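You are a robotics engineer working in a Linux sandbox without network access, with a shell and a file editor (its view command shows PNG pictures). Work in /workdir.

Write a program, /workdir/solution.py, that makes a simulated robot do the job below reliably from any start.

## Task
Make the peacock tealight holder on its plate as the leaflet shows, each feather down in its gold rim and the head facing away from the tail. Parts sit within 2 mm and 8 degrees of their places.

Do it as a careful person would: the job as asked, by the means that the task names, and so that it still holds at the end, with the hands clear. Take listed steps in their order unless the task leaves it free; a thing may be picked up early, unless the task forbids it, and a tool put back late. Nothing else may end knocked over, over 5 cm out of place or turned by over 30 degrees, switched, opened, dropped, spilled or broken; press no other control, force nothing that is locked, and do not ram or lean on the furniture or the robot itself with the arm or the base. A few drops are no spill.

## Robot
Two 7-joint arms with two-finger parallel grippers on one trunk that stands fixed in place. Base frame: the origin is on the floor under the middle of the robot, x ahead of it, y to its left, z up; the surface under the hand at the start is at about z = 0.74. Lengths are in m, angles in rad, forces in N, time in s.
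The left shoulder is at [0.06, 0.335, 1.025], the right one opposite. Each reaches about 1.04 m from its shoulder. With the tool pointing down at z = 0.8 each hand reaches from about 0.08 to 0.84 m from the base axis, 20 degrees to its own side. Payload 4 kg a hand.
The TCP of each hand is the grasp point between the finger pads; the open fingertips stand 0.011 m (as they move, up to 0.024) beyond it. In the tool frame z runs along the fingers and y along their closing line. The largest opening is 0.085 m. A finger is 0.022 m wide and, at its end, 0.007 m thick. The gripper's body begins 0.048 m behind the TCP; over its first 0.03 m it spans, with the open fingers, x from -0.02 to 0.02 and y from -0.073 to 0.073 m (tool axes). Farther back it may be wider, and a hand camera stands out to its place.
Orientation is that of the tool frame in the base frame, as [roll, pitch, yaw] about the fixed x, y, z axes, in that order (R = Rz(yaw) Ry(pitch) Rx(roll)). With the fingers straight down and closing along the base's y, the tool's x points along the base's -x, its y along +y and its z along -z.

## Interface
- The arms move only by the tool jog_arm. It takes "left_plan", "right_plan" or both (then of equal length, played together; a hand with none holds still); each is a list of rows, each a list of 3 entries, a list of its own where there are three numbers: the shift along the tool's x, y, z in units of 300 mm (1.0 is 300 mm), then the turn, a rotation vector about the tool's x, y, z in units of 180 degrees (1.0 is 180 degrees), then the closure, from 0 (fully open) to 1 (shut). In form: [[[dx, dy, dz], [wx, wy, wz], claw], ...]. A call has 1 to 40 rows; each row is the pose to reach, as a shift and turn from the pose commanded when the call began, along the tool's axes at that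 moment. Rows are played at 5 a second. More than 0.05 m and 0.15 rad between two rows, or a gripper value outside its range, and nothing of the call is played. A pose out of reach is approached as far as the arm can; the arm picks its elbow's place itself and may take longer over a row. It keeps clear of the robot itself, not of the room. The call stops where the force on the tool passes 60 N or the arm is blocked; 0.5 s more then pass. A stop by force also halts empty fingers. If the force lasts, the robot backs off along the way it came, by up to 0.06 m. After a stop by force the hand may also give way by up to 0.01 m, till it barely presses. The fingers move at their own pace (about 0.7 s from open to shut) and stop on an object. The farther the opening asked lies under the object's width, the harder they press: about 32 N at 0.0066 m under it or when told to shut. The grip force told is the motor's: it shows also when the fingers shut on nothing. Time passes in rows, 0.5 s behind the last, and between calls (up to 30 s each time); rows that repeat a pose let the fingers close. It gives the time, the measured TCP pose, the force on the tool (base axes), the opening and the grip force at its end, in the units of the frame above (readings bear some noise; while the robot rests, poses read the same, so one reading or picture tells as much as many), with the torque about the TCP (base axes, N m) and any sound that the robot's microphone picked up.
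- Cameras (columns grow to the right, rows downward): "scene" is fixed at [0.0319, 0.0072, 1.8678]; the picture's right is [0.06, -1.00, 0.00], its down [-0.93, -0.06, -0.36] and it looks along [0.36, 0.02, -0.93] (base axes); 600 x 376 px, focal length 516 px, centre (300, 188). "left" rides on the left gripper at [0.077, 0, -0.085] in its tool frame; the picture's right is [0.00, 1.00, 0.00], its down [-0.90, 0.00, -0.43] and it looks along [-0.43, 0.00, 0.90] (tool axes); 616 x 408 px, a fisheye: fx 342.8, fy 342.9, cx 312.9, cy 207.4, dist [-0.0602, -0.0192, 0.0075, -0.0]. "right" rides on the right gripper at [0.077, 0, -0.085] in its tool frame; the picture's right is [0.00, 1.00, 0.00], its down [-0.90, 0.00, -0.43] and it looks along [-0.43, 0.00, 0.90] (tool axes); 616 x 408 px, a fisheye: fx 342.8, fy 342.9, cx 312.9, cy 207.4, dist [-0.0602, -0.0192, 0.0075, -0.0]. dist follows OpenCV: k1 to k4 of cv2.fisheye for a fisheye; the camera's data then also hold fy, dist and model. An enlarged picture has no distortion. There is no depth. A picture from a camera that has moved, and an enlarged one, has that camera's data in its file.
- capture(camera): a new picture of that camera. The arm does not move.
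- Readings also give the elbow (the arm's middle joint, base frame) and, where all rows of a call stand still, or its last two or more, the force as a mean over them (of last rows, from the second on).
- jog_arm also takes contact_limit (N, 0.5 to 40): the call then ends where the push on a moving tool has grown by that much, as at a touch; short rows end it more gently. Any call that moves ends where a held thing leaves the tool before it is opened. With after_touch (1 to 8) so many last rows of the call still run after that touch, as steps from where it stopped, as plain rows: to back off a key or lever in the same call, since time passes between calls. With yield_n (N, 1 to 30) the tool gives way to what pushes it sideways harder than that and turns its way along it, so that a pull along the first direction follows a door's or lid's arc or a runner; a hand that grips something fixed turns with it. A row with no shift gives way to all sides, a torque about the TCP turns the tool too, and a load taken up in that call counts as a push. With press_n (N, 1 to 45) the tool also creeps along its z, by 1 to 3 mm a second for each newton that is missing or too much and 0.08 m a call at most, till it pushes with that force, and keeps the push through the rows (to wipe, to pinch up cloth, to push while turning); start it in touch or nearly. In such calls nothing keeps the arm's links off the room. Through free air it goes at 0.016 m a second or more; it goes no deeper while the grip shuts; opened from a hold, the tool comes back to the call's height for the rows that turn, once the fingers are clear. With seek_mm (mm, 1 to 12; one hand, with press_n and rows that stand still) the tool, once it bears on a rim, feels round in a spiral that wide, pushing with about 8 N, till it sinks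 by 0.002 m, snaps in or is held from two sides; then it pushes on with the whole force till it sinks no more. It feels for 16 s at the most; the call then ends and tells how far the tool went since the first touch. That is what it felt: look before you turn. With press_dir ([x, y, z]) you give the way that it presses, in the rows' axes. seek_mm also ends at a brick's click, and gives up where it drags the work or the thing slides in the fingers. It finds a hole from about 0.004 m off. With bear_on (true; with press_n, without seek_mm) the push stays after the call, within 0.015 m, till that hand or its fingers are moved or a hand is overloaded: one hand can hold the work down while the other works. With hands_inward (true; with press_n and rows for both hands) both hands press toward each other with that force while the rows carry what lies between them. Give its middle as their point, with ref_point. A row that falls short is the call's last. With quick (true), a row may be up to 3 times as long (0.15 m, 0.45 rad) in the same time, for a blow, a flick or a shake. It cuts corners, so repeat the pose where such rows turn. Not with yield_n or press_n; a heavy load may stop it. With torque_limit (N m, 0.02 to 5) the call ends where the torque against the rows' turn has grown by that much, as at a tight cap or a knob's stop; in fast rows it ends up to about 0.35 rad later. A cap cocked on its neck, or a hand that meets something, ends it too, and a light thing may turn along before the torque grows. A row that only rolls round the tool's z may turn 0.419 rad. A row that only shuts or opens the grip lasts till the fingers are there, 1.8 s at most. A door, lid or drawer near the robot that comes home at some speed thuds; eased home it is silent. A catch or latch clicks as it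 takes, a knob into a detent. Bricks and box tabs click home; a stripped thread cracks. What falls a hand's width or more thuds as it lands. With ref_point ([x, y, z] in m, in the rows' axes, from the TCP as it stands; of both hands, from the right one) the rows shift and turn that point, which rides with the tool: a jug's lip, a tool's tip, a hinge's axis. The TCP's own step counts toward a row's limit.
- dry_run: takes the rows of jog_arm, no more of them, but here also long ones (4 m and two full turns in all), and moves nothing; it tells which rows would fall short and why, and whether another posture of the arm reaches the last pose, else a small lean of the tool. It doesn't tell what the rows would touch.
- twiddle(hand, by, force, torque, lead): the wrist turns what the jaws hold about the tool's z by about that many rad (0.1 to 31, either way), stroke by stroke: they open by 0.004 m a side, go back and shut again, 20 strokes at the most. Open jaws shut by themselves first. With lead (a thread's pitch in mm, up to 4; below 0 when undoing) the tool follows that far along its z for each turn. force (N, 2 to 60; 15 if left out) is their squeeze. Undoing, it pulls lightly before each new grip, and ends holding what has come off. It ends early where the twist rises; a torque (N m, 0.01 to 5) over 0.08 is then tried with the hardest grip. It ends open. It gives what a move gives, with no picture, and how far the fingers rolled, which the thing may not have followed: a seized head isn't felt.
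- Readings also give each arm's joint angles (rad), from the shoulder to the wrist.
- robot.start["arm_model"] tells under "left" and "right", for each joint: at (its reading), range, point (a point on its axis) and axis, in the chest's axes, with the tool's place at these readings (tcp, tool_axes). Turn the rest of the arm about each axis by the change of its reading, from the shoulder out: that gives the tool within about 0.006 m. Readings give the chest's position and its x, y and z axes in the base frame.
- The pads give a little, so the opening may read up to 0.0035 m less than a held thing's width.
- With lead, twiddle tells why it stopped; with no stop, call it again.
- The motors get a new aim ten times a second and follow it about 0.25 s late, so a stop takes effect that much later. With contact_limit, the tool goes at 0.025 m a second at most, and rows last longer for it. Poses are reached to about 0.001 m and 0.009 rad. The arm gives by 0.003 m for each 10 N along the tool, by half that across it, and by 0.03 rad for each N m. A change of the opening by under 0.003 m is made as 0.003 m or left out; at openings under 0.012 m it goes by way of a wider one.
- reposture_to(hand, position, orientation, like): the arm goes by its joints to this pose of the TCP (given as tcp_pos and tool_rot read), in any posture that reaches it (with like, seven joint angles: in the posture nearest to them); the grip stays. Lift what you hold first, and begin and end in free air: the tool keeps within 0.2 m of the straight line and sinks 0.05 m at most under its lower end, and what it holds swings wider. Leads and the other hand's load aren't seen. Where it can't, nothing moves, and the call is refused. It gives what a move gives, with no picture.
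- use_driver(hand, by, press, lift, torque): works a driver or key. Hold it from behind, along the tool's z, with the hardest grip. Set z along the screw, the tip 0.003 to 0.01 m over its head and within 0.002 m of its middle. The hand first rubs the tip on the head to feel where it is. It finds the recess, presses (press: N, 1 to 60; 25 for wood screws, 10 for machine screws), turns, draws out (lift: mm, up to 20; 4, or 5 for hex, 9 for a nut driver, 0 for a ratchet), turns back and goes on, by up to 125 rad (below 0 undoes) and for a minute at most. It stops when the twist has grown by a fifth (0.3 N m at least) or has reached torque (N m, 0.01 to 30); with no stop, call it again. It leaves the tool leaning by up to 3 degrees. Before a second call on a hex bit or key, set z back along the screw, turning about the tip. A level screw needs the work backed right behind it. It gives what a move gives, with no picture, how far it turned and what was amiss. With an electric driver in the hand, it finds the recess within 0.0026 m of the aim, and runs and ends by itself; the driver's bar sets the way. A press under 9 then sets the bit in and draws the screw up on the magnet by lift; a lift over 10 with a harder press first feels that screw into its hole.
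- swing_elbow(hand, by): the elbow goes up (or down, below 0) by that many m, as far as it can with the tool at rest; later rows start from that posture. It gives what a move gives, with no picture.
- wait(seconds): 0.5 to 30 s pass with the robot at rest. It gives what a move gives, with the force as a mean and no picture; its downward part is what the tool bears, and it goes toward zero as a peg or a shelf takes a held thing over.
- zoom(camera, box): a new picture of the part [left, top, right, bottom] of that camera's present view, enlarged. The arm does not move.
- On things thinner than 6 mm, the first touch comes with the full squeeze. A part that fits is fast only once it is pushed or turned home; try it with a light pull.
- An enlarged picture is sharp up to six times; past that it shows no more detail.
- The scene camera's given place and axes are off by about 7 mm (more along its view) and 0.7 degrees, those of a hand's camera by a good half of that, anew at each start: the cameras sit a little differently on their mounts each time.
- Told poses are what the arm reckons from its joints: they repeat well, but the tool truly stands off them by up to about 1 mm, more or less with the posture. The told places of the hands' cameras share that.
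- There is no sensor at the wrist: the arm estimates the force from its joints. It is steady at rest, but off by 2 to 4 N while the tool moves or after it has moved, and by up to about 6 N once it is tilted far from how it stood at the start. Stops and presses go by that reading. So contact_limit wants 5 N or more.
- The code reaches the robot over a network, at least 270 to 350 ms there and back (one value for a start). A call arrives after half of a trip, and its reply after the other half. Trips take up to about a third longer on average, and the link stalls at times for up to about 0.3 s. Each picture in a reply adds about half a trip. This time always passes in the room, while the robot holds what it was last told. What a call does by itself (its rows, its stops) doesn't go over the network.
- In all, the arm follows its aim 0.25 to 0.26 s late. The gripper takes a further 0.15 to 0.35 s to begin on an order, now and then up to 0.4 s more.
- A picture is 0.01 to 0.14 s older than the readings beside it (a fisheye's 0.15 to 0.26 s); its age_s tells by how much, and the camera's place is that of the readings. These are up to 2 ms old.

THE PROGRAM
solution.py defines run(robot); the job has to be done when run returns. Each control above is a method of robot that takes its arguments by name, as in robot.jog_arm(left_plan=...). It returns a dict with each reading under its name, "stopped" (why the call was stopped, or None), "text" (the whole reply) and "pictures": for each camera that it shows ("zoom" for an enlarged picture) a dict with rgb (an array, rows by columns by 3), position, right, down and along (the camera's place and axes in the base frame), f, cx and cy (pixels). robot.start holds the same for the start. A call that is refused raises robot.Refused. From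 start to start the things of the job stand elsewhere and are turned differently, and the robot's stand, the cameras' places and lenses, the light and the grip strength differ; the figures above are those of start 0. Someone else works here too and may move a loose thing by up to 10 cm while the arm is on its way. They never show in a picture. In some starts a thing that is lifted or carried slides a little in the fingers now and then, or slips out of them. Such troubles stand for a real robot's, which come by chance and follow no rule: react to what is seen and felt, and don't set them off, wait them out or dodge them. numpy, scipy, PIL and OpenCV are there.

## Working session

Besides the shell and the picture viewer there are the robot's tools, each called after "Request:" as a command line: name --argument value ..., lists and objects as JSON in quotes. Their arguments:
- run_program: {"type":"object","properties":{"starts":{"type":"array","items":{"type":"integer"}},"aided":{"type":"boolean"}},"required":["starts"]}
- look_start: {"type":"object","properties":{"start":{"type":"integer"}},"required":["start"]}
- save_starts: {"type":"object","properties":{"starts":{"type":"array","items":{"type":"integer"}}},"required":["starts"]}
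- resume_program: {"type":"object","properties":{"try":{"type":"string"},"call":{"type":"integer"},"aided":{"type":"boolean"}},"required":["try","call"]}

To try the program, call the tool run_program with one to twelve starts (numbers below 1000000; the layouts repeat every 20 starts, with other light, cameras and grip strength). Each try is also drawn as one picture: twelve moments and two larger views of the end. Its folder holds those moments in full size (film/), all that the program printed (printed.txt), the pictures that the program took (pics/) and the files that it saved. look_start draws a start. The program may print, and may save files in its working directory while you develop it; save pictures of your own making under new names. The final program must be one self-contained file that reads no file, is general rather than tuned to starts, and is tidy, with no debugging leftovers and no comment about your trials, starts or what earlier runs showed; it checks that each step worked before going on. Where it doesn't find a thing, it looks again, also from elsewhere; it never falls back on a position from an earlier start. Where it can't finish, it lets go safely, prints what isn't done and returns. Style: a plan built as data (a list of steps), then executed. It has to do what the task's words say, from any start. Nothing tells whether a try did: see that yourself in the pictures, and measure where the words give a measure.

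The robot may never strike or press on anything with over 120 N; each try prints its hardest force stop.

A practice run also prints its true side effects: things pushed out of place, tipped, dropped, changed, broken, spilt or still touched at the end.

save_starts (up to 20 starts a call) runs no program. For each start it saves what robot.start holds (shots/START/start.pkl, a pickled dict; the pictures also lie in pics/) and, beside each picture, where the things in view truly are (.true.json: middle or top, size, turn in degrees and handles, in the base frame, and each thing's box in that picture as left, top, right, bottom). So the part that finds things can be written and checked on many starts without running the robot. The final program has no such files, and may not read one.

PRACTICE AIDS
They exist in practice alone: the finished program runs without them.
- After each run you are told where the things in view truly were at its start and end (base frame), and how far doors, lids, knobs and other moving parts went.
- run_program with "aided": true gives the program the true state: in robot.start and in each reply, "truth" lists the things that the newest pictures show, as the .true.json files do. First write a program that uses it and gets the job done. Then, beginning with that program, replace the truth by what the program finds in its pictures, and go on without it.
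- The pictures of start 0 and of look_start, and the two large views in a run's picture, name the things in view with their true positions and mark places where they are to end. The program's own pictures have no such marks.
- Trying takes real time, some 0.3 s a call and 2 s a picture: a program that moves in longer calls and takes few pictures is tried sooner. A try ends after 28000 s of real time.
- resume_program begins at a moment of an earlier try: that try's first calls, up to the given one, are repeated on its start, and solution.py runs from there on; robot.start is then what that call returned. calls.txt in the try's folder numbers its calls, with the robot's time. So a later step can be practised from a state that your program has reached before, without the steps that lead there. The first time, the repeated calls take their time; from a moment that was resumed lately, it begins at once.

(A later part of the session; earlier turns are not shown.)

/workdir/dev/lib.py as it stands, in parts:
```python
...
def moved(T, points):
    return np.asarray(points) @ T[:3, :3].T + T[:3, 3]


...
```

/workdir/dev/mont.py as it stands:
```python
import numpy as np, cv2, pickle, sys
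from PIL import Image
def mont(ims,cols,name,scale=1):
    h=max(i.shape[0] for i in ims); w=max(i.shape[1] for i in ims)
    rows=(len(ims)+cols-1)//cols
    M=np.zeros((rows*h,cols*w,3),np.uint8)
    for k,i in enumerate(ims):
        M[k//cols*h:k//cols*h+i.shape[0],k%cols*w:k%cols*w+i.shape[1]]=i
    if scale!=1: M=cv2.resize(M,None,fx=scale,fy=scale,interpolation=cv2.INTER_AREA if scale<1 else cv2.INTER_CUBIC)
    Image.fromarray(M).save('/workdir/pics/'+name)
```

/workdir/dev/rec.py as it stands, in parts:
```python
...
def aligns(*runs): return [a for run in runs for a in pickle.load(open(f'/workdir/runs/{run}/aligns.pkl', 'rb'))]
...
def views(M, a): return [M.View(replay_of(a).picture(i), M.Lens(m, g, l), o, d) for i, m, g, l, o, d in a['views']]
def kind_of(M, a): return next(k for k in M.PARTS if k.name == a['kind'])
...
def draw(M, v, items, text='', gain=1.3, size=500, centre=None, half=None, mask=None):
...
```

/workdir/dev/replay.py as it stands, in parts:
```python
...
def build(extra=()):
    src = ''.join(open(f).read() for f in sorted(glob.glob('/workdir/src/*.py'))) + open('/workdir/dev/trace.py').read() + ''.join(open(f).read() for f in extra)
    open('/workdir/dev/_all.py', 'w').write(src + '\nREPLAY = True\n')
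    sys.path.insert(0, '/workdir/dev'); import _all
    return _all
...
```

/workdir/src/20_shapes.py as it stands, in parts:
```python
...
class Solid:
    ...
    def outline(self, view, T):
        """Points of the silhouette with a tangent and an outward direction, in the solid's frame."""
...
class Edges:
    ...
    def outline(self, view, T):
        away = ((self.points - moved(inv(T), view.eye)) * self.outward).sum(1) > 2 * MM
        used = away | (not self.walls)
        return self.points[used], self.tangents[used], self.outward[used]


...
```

View /workdir/pics/sheet.png

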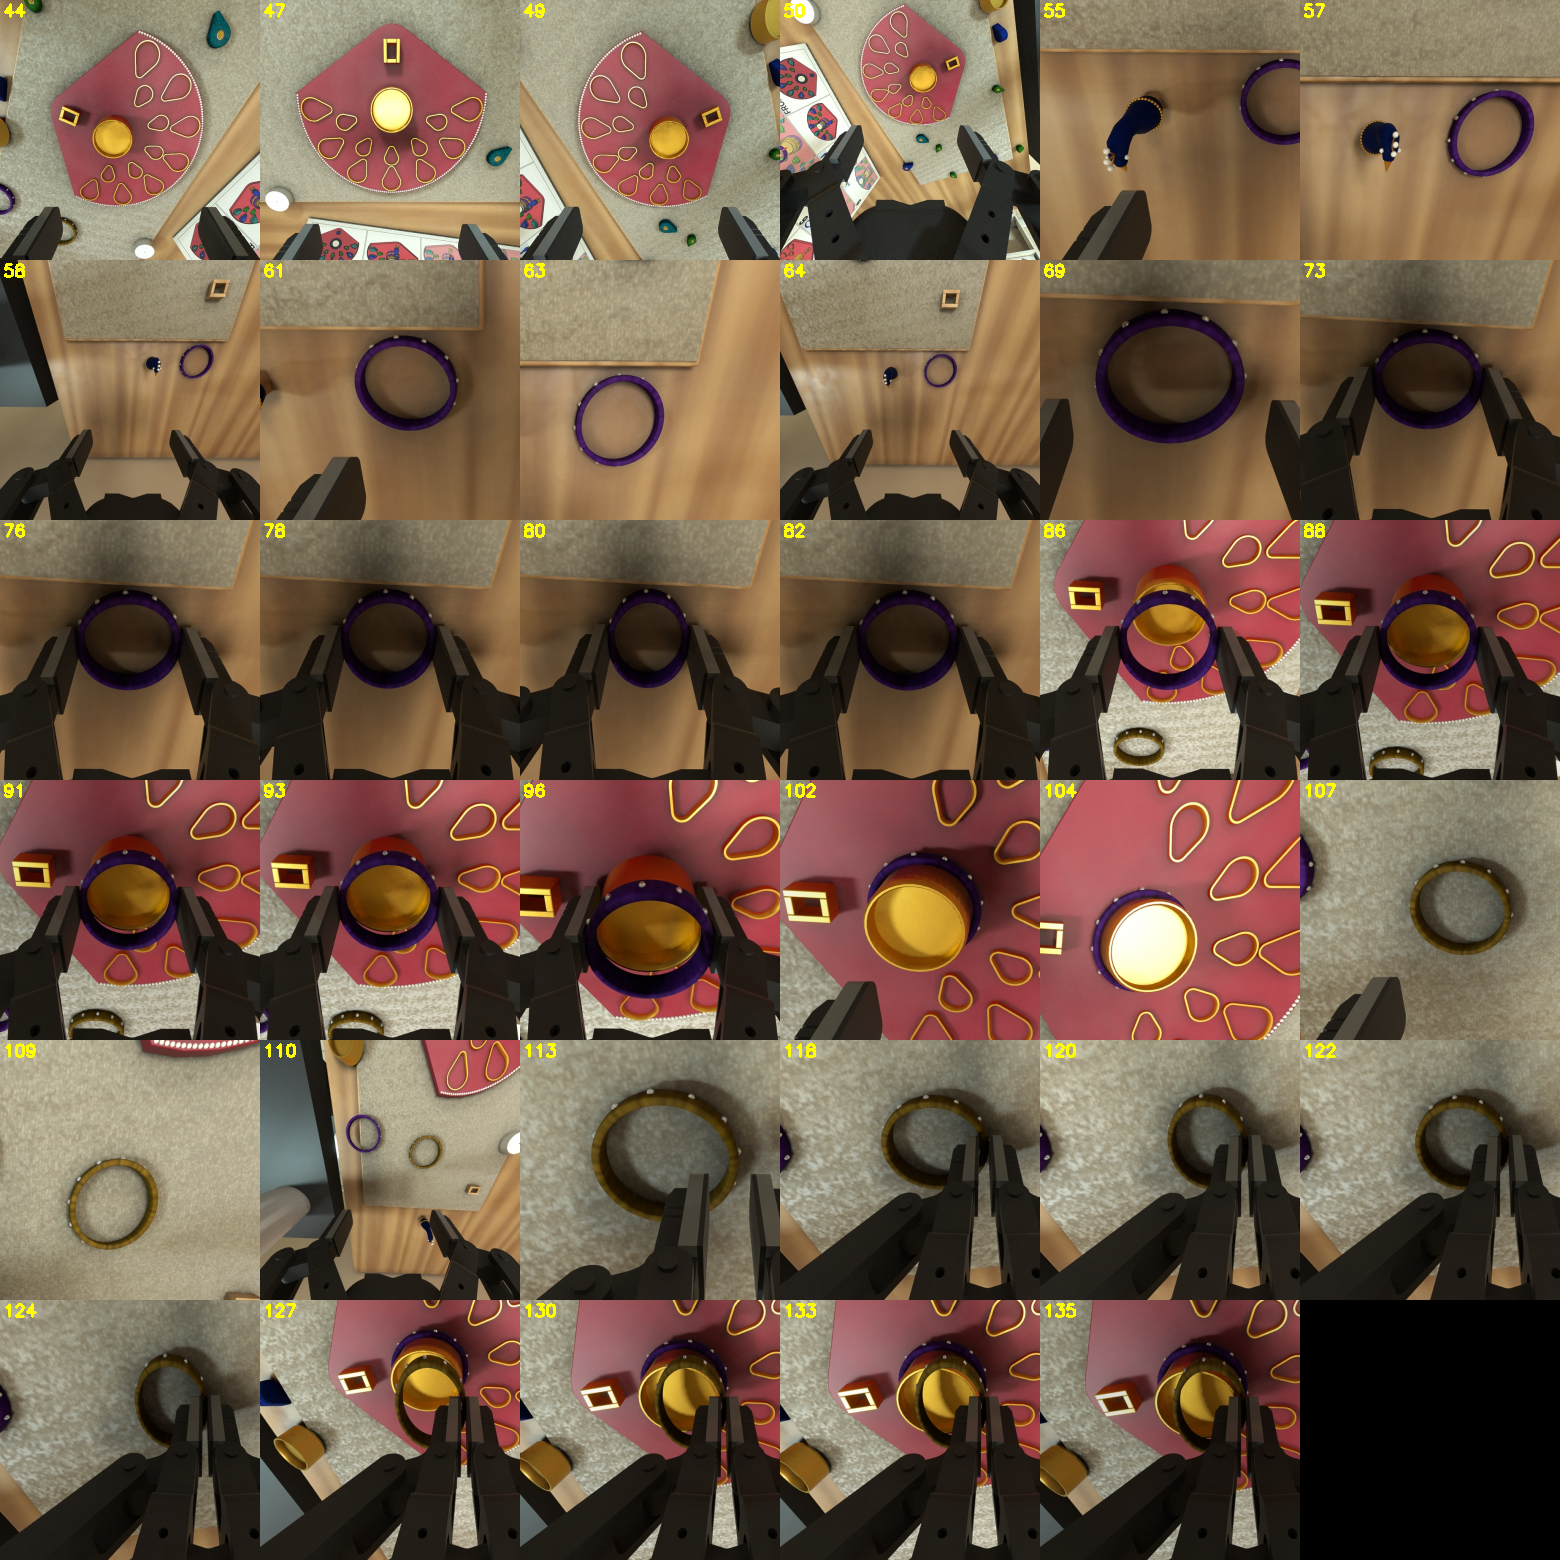

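```bash
cd /workdir/dev && cat > t28.py <<'E'
from rec import *
from mont import mont
M=build()
ims=[]
for run,call in [('013_start0',353),('013_start0',402),('013_start5',391),('013_start11',335),('013_start11',338),('013_start1',381)]:
    a=[a for a in aligns(run) if a['call']==call and a['who'][0]=='measure_load'][0]
    v=views(M,a)[0]; k=kind_of(M,a); c=M.moved(a['start'],(0,0,0.016))
    ims.append(draw(M,v,[(k.outline[0],a['pose'])],f"{a['call']} {a['support']:.2f}",size=520,centre=c,half=0.03,gain=1.0))
mont(ims,3,'m.png')
E
python t28.py
```

```text
(no output)
```

View /workdir/pics/m.png

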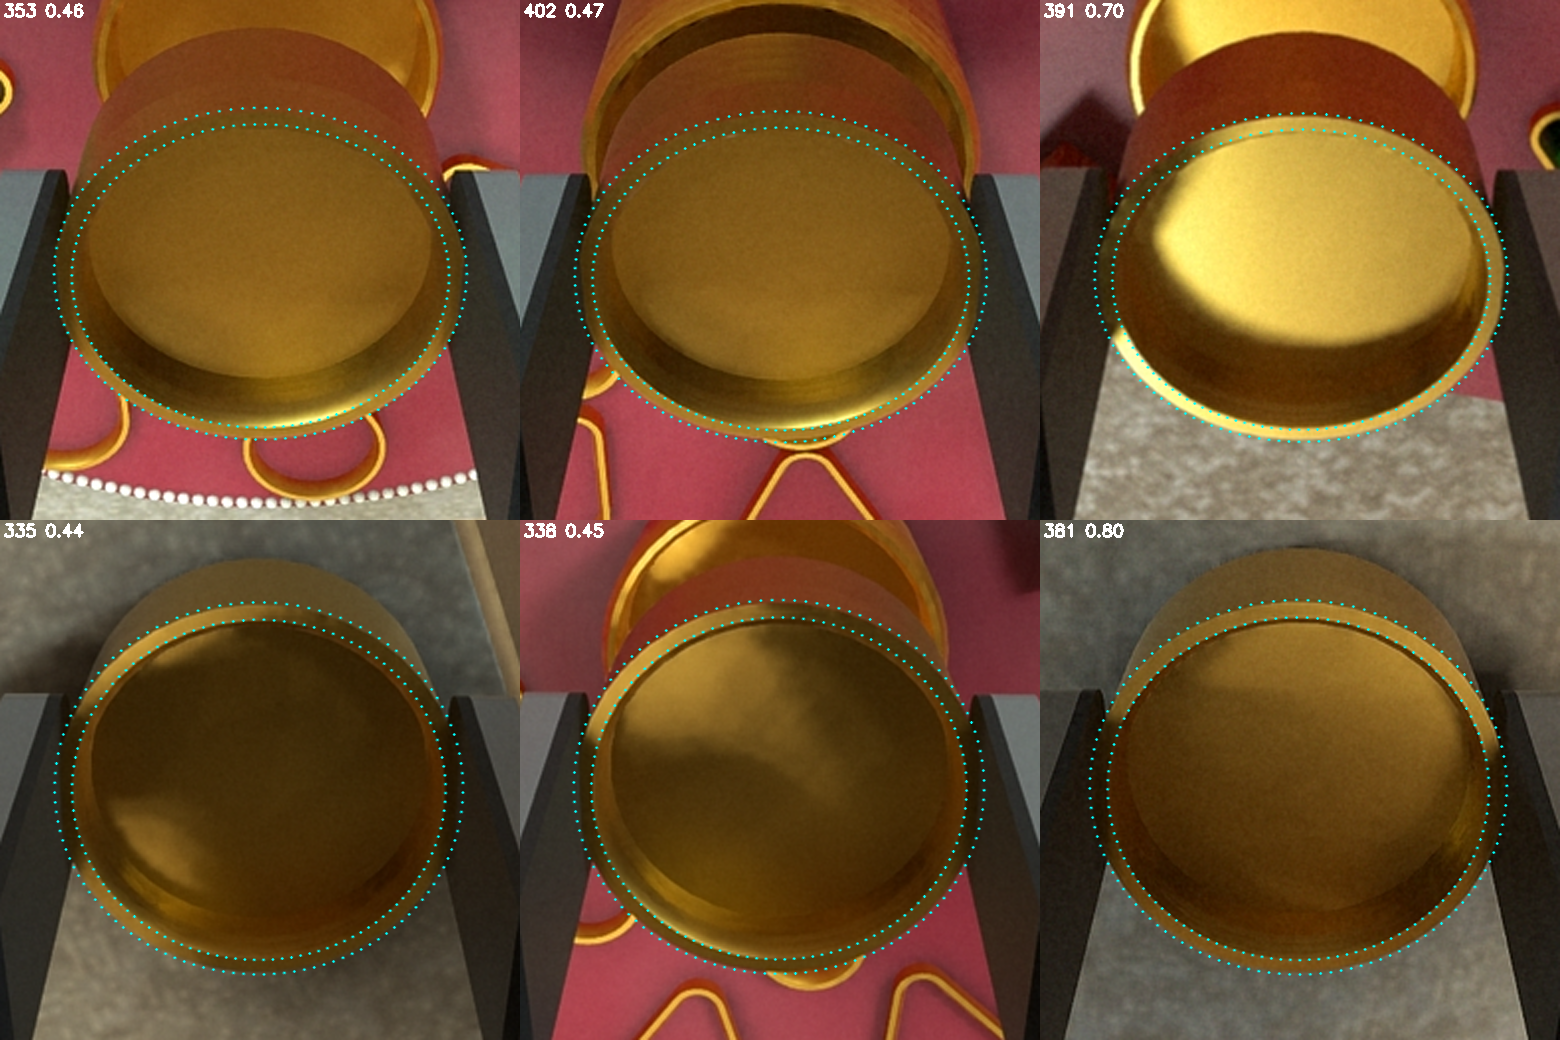

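```bash
cd /workdir && ls && cat build.sh && wc -l src/* && cat src/00_top* src/10_geometry* src/20_shapes*
```

```text
build.sh
dev
ov.py
pics
runs
shots
solution.py
src
start0
#!/bin/bash
# build.sh [extra files]: lib.py is the clean program, solution.py the program plus extras
cd /workdir; cat src/*.py > dev/lib.py; cat dev/lib.py "$@" > solution.py
   26 src/00_top.py
   93 src/10_geometry.py
  288 src/20_shapes.py
  174 src/30_view.py
  169 src/35_fit.py
  148 src/40_arm.py
  236 src/50_world.py
   91 src/55_route.py
  145 src/60_grasp.py
   79 src/65_examine.py
   37 src/70_plan.py
  431 src/80_builder.py
   36 src/90_run.py
 1953 total
"""Builds the peacock tealight holder with two arms and their hand cameras.

The program surveys the table, calibrates each hand camera on the plate and on its own
fingers, and then works through PLAN. Every part goes through the same loop until a
picture shows it seated: find it, choose a grasp, lift it, measure it in the fingers, and
either put it in its place or lay it down so that the next grasp is a better one.
"""
from dataclasses import dataclass, field
from functools import cached_property
from itertools import product

import cv2
import numpy as np
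from scipy.optimize import least_squares
from scipy.spatial import ConvexHull
from scipy.spatial.transform import Rotation

MM = 0.001
DEG = np.pi / 180
UP = np.array([0.0, 0.0, 1.0])


class Trouble(Exception):
    """An attempt did not work out; the step looks again and tries anew."""


# ---------------------------------------------------------------- rigid motions

def pose(rotation=None, position=(0, 0, 0)):
    T = np.eye(4)
    if rotation is not None:
        T[:3, :3] = rotation
    T[:3, 3] = position
    return T


def shift(x=0.0, y=0.0, z=0.0):
    return pose(None, (x, y, z))


def spin(vector):
    return cv2.Rodrigues(np.asarray(vector, float))[0]


def turn(axis, angle):
    return pose(spin(np.eye(3)["xyz".index(axis)] * angle))


def inv(T):
    return pose(T[:3, :3].T, -T[:3, :3].T @ T[:3, 3])


def moved(T, points):
    return np.asarray(points) @ T[:3, :3].T + T[:3, 3]


def twist(six):
    """The motion given by a shift and a rotation vector."""
    return pose(spin(six[3:]), six[:3])


def untwist(T):
    return np.r_[T[:3, 3], Rotation.from_matrix(T[:3, :3]).as_rotvec()]


def unit(v):
    return v / (np.linalg.norm(v, axis=-1, keepdims=True) + 1e-12)


def span(v):
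    return float(np.linalg.norm(v))


def angle_between(a, b):
    return float(np.arctan2(span(np.cross(a, b)), np.dot(a, b)))


def rotation_onto(a, b):
    """The smallest rotation that takes direction a to direction b."""
    return spin(unit(np.cross(a, b)) * angle_between(a, b))


def heading(v):
    return float(np.arctan2(v[1], v[0]))


def raised(T, height):
    return shift(z=height) @ T


def backed(T, distance):
    """The tool drawn back along its own axis."""
    return T @ shift(z=-distance)


def upright(T):
    """The pose turned the shortest way so that its z points up."""
    return pose(rotation_onto(T[:3, 2], UP) @ T[:3, :3], T[:3, 3])


def lean(T):
    """The angle by which a tool is off pointing down the z of its frame."""
    return angle_between(T[:3, 2], -UP)


def tool_down(position, camera_side):
    """A tool pointing straight down, its camera toward the heading camera_side."""
    return pose(None, position) @ turn("z", camera_side) @ turn("x", np.pi)


def circle(radius, z=0.0, x=0.0, n=40):
    a = np.arange(n) * 2 * np.pi / n
    return np.c_[x + radius * np.cos(a), radius * np.sin(a), np.full(n, z)]


def lattice(xs, ys, zs):
    return np.array(list(product(xs, ys, zs)), float)


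# ---------------------------------------------------------------- shapes

class Solid:
    """A union of convex pieces, seen by its silhouette."""

    def __init__(self, *pieces):
        self.pieces = pieces
        self.points = np.vstack(pieces)

    def outline(self, view, T):
        """Points of the silhouette with a tangent and an outward direction, in the solid's frame."""
        cover = view.cover([moved(T, piece) for piece in self.pieces])
        found = []
        for piece in self.pieces:
            corners = piece[cv2.convexHull(view.project(moved(T, piece)).astype(np.float32), returnPoints=False)[:, 0]]
            sides = np.roll(corners, -1, 0) - corners
            ends = np.cumsum(np.linalg.norm(sides, axis=1))
            stops = np.arange(0.4 * MM, ends[-1], 0.8 * MM)
            side = np.searchsorted(ends, stops)
            points = corners[side] + sides[side] - unit(sides[side]) * (ends[side] - stops)[:, None]
            found.append(np.stack([points, unit(sides[side]), points - piece.mean(0)]))
        points, tangents, outward = np.concatenate(found, 1)
        pixels, normals = view.across(T, points, tangents, outward)
        free = ~sample(cover, pixels + 2.0 * normals)
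        return points[free], tangents[free], outward[free]


class Edges:
    """Sharp edges; with walls, only those whose wall faces away from the camera are used."""

    def __init__(self, points, tangents, outward, walls):
        self.points, self.tangents, self.outward, self.walls = points, tangents, outward, walls

    def outline(self, view, T):
        away = ((self.points - moved(inv(T), view.eye)) * self.outward).sum(1) > 2 * MM
        used = away | (not self.walls)
        return self.points[used], self.tangents[used], self.outward[used]


@dataclass
class Sunk:
    """A shape of which only what stands above a level can be seen."""
    shape: Solid
    level: float

    def outline(self, view, T):
        outline = self.shape.outline(view, T)
        return [values[moved(T, outline[0])[:, 2] > self.level] for values in outline]


@dataclass
class Squeezed:
    """A soft shape, pressed by a matrix that works in its own frame."""
    shape: Solid
    matrix: np.ndarray

    def outline(self, view, T):
        points, tangents, outward = self.shape.outline(view, T @ self.matrix)
        return moved(self.matrix, points), tangents, outward


def teardrop(radius, tip_radius, length, z, n=32):
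    return np.vstack([circle(radius, z, 0, n), circle(tip_radius, z, length, n)])


def feather_shape(radius, length):
    """Origin under the gem, x toward the tip, z through the gem."""
    layers = ((0.7, 0.0), (0.0, 0.9), (0.0, 10.3), (1.35, 11.8))
    return Solid(np.vstack([teardrop(radius - cut, 2.5 - cut, length, z) for cut, z in layers]) * MM)


def bangle_shape():
    section = ((29.6, 0), (31.0, 3), (31.0, 7), (29.6, 10), (27.6, 10), (26.7, 8.5), (26.7, 1.5), (27.6, 0))
    cuts = np.stack([circle(r, z, n=36) for r, z in section], 1) * MM
    return Solid(*[np.vstack([cuts[i - 1], cuts[i]]) for i in range(len(cuts))])


def cylinder(radius, height, n=48):
    return np.vstack([circle(radius, 0, n=n), circle(radius, height, n=n)]) * MM


def head_shape():
    """The blue body; origin under the tenon, x toward the beak."""
    sections = ((0.0, 12.6, 9.0, 0), (0.7, 23.8, 11.0, 1), (-0.1, 32.3, 9.3, -11), (-3.1, 44.5, 6.2, -8),
                (-4.1, 55.3, 5.7, 7), (-1.1, 64.4, 5.7, 40), (5.1, 67.4, 4.7, 84), (8.9, 65.3, 3.7, 128))
    cuts = [moved(shift(x, 0, z) @ turn("y", lean * DEG), circle(r, n=20)) * MM for x, z, r, lean in sections]
    return Solid(*[np.vstack(pair) for pair in zip(cuts, cuts[1:])])


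def annulus(outer, inner, z):
    outward = circle(1.0, n=120)
    return Edges(np.vstack([outward * radius + UP * z for radius in (outer, inner)]) * MM,
                 np.cross(UP, np.vstack([outward, outward])), np.vstack([outward, -outward]), walls=False)


@dataclass(frozen=True)
class Hold:
    """A way to pinch a part: the closing line, the width across it, and the line along which the pads bear."""
    axis: np.ndarray
    width: float
    line: np.ndarray
    cost: float = 0.0


def hold(angle, width, low, high, cost=0.0, x=0.0, y=0.0):
    """A hold from the side through the point x, y; the closing line is turned by angle from the part's y."""
    heights = np.arange(low, high + 0.1)
    return Hold(turn("z", angle * DEG)[:3, 1], width * MM, lattice((x,), (y,), heights) * MM, cost)


@dataclass(frozen=True, eq=False)
class Kind:
    """One sort of part."""
    name: str
    form: str               # "feather", "round" or "head"
    colour: str
    shape: Solid            # what a camera sees in that colour
    body: np.ndarray        # points whose hull is the whole part
    holds: tuple = ()
    detail: tuple = None    # edges and their colour, where these show better than the silhouette
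    gaps: tuple = (3.5 * MM, 2 * MM)    # left between each open pad and the part, with much and with little room
    is_ring: bool = False

    @cached_property
    def middle(self):
        return (self.body.min(0) + self.body.max(0)) / 2

    @cached_property
    def radius(self):
        return float(np.linalg.norm(self.body - self.middle, axis=1).max())

    @property
    def outline(self):
        return self.detail or (self.shape, self.colour)

    @property
    def pieces(self):
        """Convex pieces that cover the whole part."""
        return self.shape.pieces if self.is_ring else [self.body]


def feather(name, colour, radius, length):
    shape = feather_shape(radius, length)
    holds = [hold(angle, 2 * radius, 1, 10, abs(angle) / 15) for angle in (0, -10, 10, -19, 19)]
    holds.append(hold(90, radius + length + 2.5, 1, 10, 5.0, x=(length + 2.5 - radius) / 2))
    for way in (np.array([-0.45, side * 0.89, 0]) for side in (1, -1)):
        holds.append(Hold(UP, 12.5 * MM, (way * np.arange(-radius, radius)[:, None] + UP * 6) * MM, 2.0))
    return Kind(name, "feather", colour, shape, shape.points, tuple(holds))


def bangle(name, colour):
    """A bangle is soft; it stays round only when it is held by its wall."""
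    inner = np.sqrt(26.7 ** 2 - 11 ** 2)        # where the flat pad comes to rest inside it
    holds = [hold(angle, 31 - inner, 1, 10, 0.0, *turn("z", angle * DEG)[:2, 1] * (31 + inner) / 2) for angle in range(0, 360, 20)]
    return Kind(name, "round", colour, bangle_shape(), cylinder(31, 10), tuple(holds), gaps=(4 * MM, 3 * MM), is_ring=True)


def round_part(name, colour, shape, radius, height, detail=None):
    holds = tuple(hold(angle, 2 * radius, 1, height - 1) for angle in range(0, 180, 15))
    return Kind(name, "round", colour, shape, cylinder(radius, height), holds, detail)


GREEN = feather("small green feather", "green", 8.0, 12.9)
TEAL = feather("large teal feather", "teal", 12.0, 20.9)
BLUE = feather("large blue feather", "blue", 12.0, 20.9)
PURPLE_BANGLE = bangle("purple bangle", "purple")
GOLD_BANGLE = bangle("gold bangle", "gold")
CUP = round_part("candle cup", "gold", Solid(cylinder(22.3, 21)), 22.4, 21, (annulus(22.3, 20.4, 21), "shine"))
TEALIGHT = round_part("tealight", "white", Solid(circle(18.8, 15.6, n=48) * MM), 19, 16)
TENON = lattice((-6.5, 6.5), (-4.5, 4.5), (0, 12.6)) * MM
CREST = np.array([(-6, 0, 79), (0.6, 0, 81), (7, 0, 79), (16.5, 0, 62)]) * MM
HEAD = Kind("peacock head", "head", "blue", head_shape(), np.vstack([head_shape().points, TENON, CREST]),
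            tuple(hold(angle, 22, 19, 29, abs(angle) / 45, x=0.6) for angle in range(-75, 91, 15)), gaps=(9 * MM, 3.5 * MM))
STAND = Kind("wooden stand", "round", "wood", None, cylinder(15, 12))
PARTS = (GREEN, TEAL, BLUE, PURPLE_BANGLE, GOLD_BANGLE, CUP, TEALIGHT, HEAD)

# The plate's frame: origin on its top under the post's axis, x toward the tail.
PLATE_THICKNESS, MAT_THICKNESS = 12 * MM, 11 * MM
RIM_TOP, POST_TOP, SOCKET_TOP = 3 * MM, 30 * MM, 11.1 * MM
POST_FLOOR, CUP_FLOOR, CUP_HEIGHT = 20.5 * MM, 14.5 * MM, 21 * MM
POST = cylinder(26, 30)
INNER_RIMS = [turn("z", a * DEG) @ shift(66 * MM) @ turn("z", np.pi) for a in (-76, -38, 0, 38, 76)]
OUTER_RIMS = [turn("z", a * DEG) @ shift(104 * MM) @ turn("z", np.pi) for a in range(-90, 91, 30)]
RIMS = [(T, 9.5 * MM, 12.9 * MM) for T in INNER_RIMS] + [(T, 13.5 * MM, 20.9 * MM) for T in OUTER_RIMS]
RIM_WALL = 1.45 * MM
SOCKET = shift(-62 * MM) @ turn("z", np.pi)
SOCKET_HOLE, SOCKET_WALL = np.array([7.5, 5.5]) * MM, 3.7 * MM


def plate_outline():
    arc = np.linspace(-98, 98, 40) * DEG
    return np.vstack([125 * np.c_[np.cos(arc), np.sin(arc), 0 * arc], circle(20, 0, -70)]) * MM


def plate_fittings():
    """The gold rims, the post and the socket as convex bodies."""
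    rims = [moved(T, np.vstack([teardrop(r + RIM_WALL, 4 * MM + RIM_WALL, length, z) for z in (0, RIM_TOP)]))
            for T, r, length in RIMS]
    x, y = SOCKET_HOLE + SOCKET_WALL
    return rims + [POST, moved(SOCKET, lattice((-x, x), (-y, y), (0, SOCKET_TOP)))]


def plate_edges():
    """The top edges of the gold rims, the post and the socket."""
    points, outward = [], []
    for T, radius, length in RIMS:
        taper = np.arcsin((radius - 4 * MM) / length)
        normals = circle(1.0, n=int(radius / MM * 3))
        tip = (normals[:, :1] > np.sin(taper))
        wall = np.where(tip, normals * 4 * MM + (length, 0, 0), normals * radius)
        for side, share in product((1, -1), np.linspace(0.1, 0.9, int(length / MM / 2.2))):
            normal = np.array([np.sin(taper), side * np.cos(taper), 0])
            normals = np.vstack([normals, normal])
            wall = np.vstack([wall, normal * (radius + (4 * MM - radius) * share) + (length * share, 0, 0)])
        points += [moved(T, wall + normals * out + UP * RIM_TOP) for out in (0, RIM_WALL)]
        outward += [sign * normals @ T[:3, :3].T for sign in (-1, 1)]
    points.append(circle(25 * MM, POST_TOP, n=72))
    outward.append(circle(1.0, n=72))
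    for (wall, sign), axis, side in product(((0, -1), (SOCKET_WALL, 1)), (0, 1), (1, -1)):
        along = np.eye(3)[1 - axis] * (SOCKET_HOLE[1 - axis] + wall) * np.linspace(-0.8, 0.8, 12)[:, None]
        normal = np.eye(3)[axis] * side
        points.append(moved(SOCKET, along + normal * (SOCKET_HOLE[axis] + wall) + UP * SOCKET_TOP))
        outward.append(np.tile(sign * SOCKET[:3, :3] @ normal, (12, 1)))
    outward = np.vstack(outward)
    return Edges(np.vstack(points), np.cross(UP, outward), outward, walls=True)


PLATE_OUTLINE, PLATE_FITTINGS, PLATE_EDGES = plate_outline(), plate_fittings(), plate_edges()

# The gripper, in the tool frame.
FULL_OPENING, PAD_HALF_WIDTH, PAD_THICKNESS = 0.0853, 11 * MM, 7.5 * MM


def fingertip(opening):
    """How far the fingertips stand beyond the TCP; they swing on links as they close."""
    link, spread = 0.05715, 0.037
    return 0.0107 + np.sqrt(link ** 2 - (spread - (FULL_OPENING - opening) / 2) ** 2) - np.sqrt(link ** 2 - spread ** 2)


def gripper_bodies(opening):
    """Convex bodies that cover the fingers, their links and the palm."""
    tip, bodies = fingertip(opening), [lattice((-0.022, 0.022), (-0.05, 0.05), (-0.046, -0.085))]
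    pad = ((11, 0, 0), (11, 7.5, 0), (8, 14, 11), (8, 16, 38), (11, 0, 38))
    link = ((12, -2, 36), (15, 33, 38), (15, 35, 55), (20, -12, 50))
    for side in (1, -1):
        pad_points, link_points = (np.array([(s * x * MM, side * (opening / 2 + y * MM), tip - back * MM)
                                             for x, y, back in corners for s in (1, -1)]) for corners in (pad, link))
        root = lattice((-0.02, 0.02), (side * 0.005, side * 0.073), (-0.08,))
        bodies += [pad_points, np.vstack([link_points, root])]
    return bodies


def pad_edges(opening):
    """The inner edges and the ends of the pads that the hand camera sees against the room."""
    tip, x = fingertip(opening), PAD_HALF_WIDTH
    share = np.linspace(0, 1, 16)[:, None]
    lines = []
    for side in (1, -1):
        y = side * (opening / 2 - 0.2 * MM)
        lines += [((-x, y, tip - 5 * MM), (-x, y, tip - 30 * MM), (0, -side, 0)),
                  ((-7 * MM, y, tip), (7 * MM, y, tip), (0, 0, 1)),
                  ((x - 1.2 * MM, y + side * 1.5 * MM, tip - 0.6 * MM), (x - 1.2 * MM, y + side * 5.5 * MM, tip - 0.6 * MM), (0, 0, 1))]
    a, b, out = (np.array(column, float)[:, None] for column in zip(*lines))
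    return Edges(*[v.reshape(-1, 3) for v in (a + (b - a) * share, unit(b - a) + 0 * share, out + 0 * share)], walls=False)


def finger_points(width, gap):
    """Points on the fingers' ends, from where they stand gap off a part to where they have closed on it."""
    tip, points = fingertip(width), []
    for back, half, thickness in ((0, 9, 7.5), (2.5, 11, 7.5), (7, 11, 8), (11, 10, 14), (18, 11, 14), (26, 11, 15)):
        xs = np.linspace(-half, half, 6 if back < 1 else 2) * MM
        ys = width / 2 + np.linspace(0.7 * MM, gap + thickness * MM, 4)
        points.append(lattice(xs, np.r_[ys, -ys], (tip - back * MM,)))
    return np.vstack(points)


def hand_points(opening):
    """Points on the rest of the gripper, the camera and the wrist, with a margin."""
    tip, links = fingertip(opening), opening / 2 + np.array([0, 12, 24, 34]) * MM
    points = [lattice((-0.015, 0, 0.015), np.r_[links, -links], (tip - 0.038, tip - 0.052)),
              lattice((-0.02, 0, 0.02), np.linspace(-0.07, 0.07, 11), (-0.062, -0.078)),
              lattice((-0.02, 0, 0.02), np.linspace(-0.036, 0.036, 7), (-0.046,)),
              lattice(np.linspace(0.05, 0.098, 5), (-0.022, -0.007, 0.007, 0.022), (-0.074, -0.09, -0.11)),
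              lattice((0.06, 0.085), (-0.045, -0.015, 0.015, 0.045), (-0.15, -0.19))]
    rings = ((0.04, 0.075), (0.04, 0.11), (0.05, 0.14), (0.05, 0.18), (0.05, 0.22), (0.055, 0.26), (0.065, 0.31), (0.065, 0.35))
    return np.vstack(points + [circle(radius, -back, n=20) for radius, back in rings])
```

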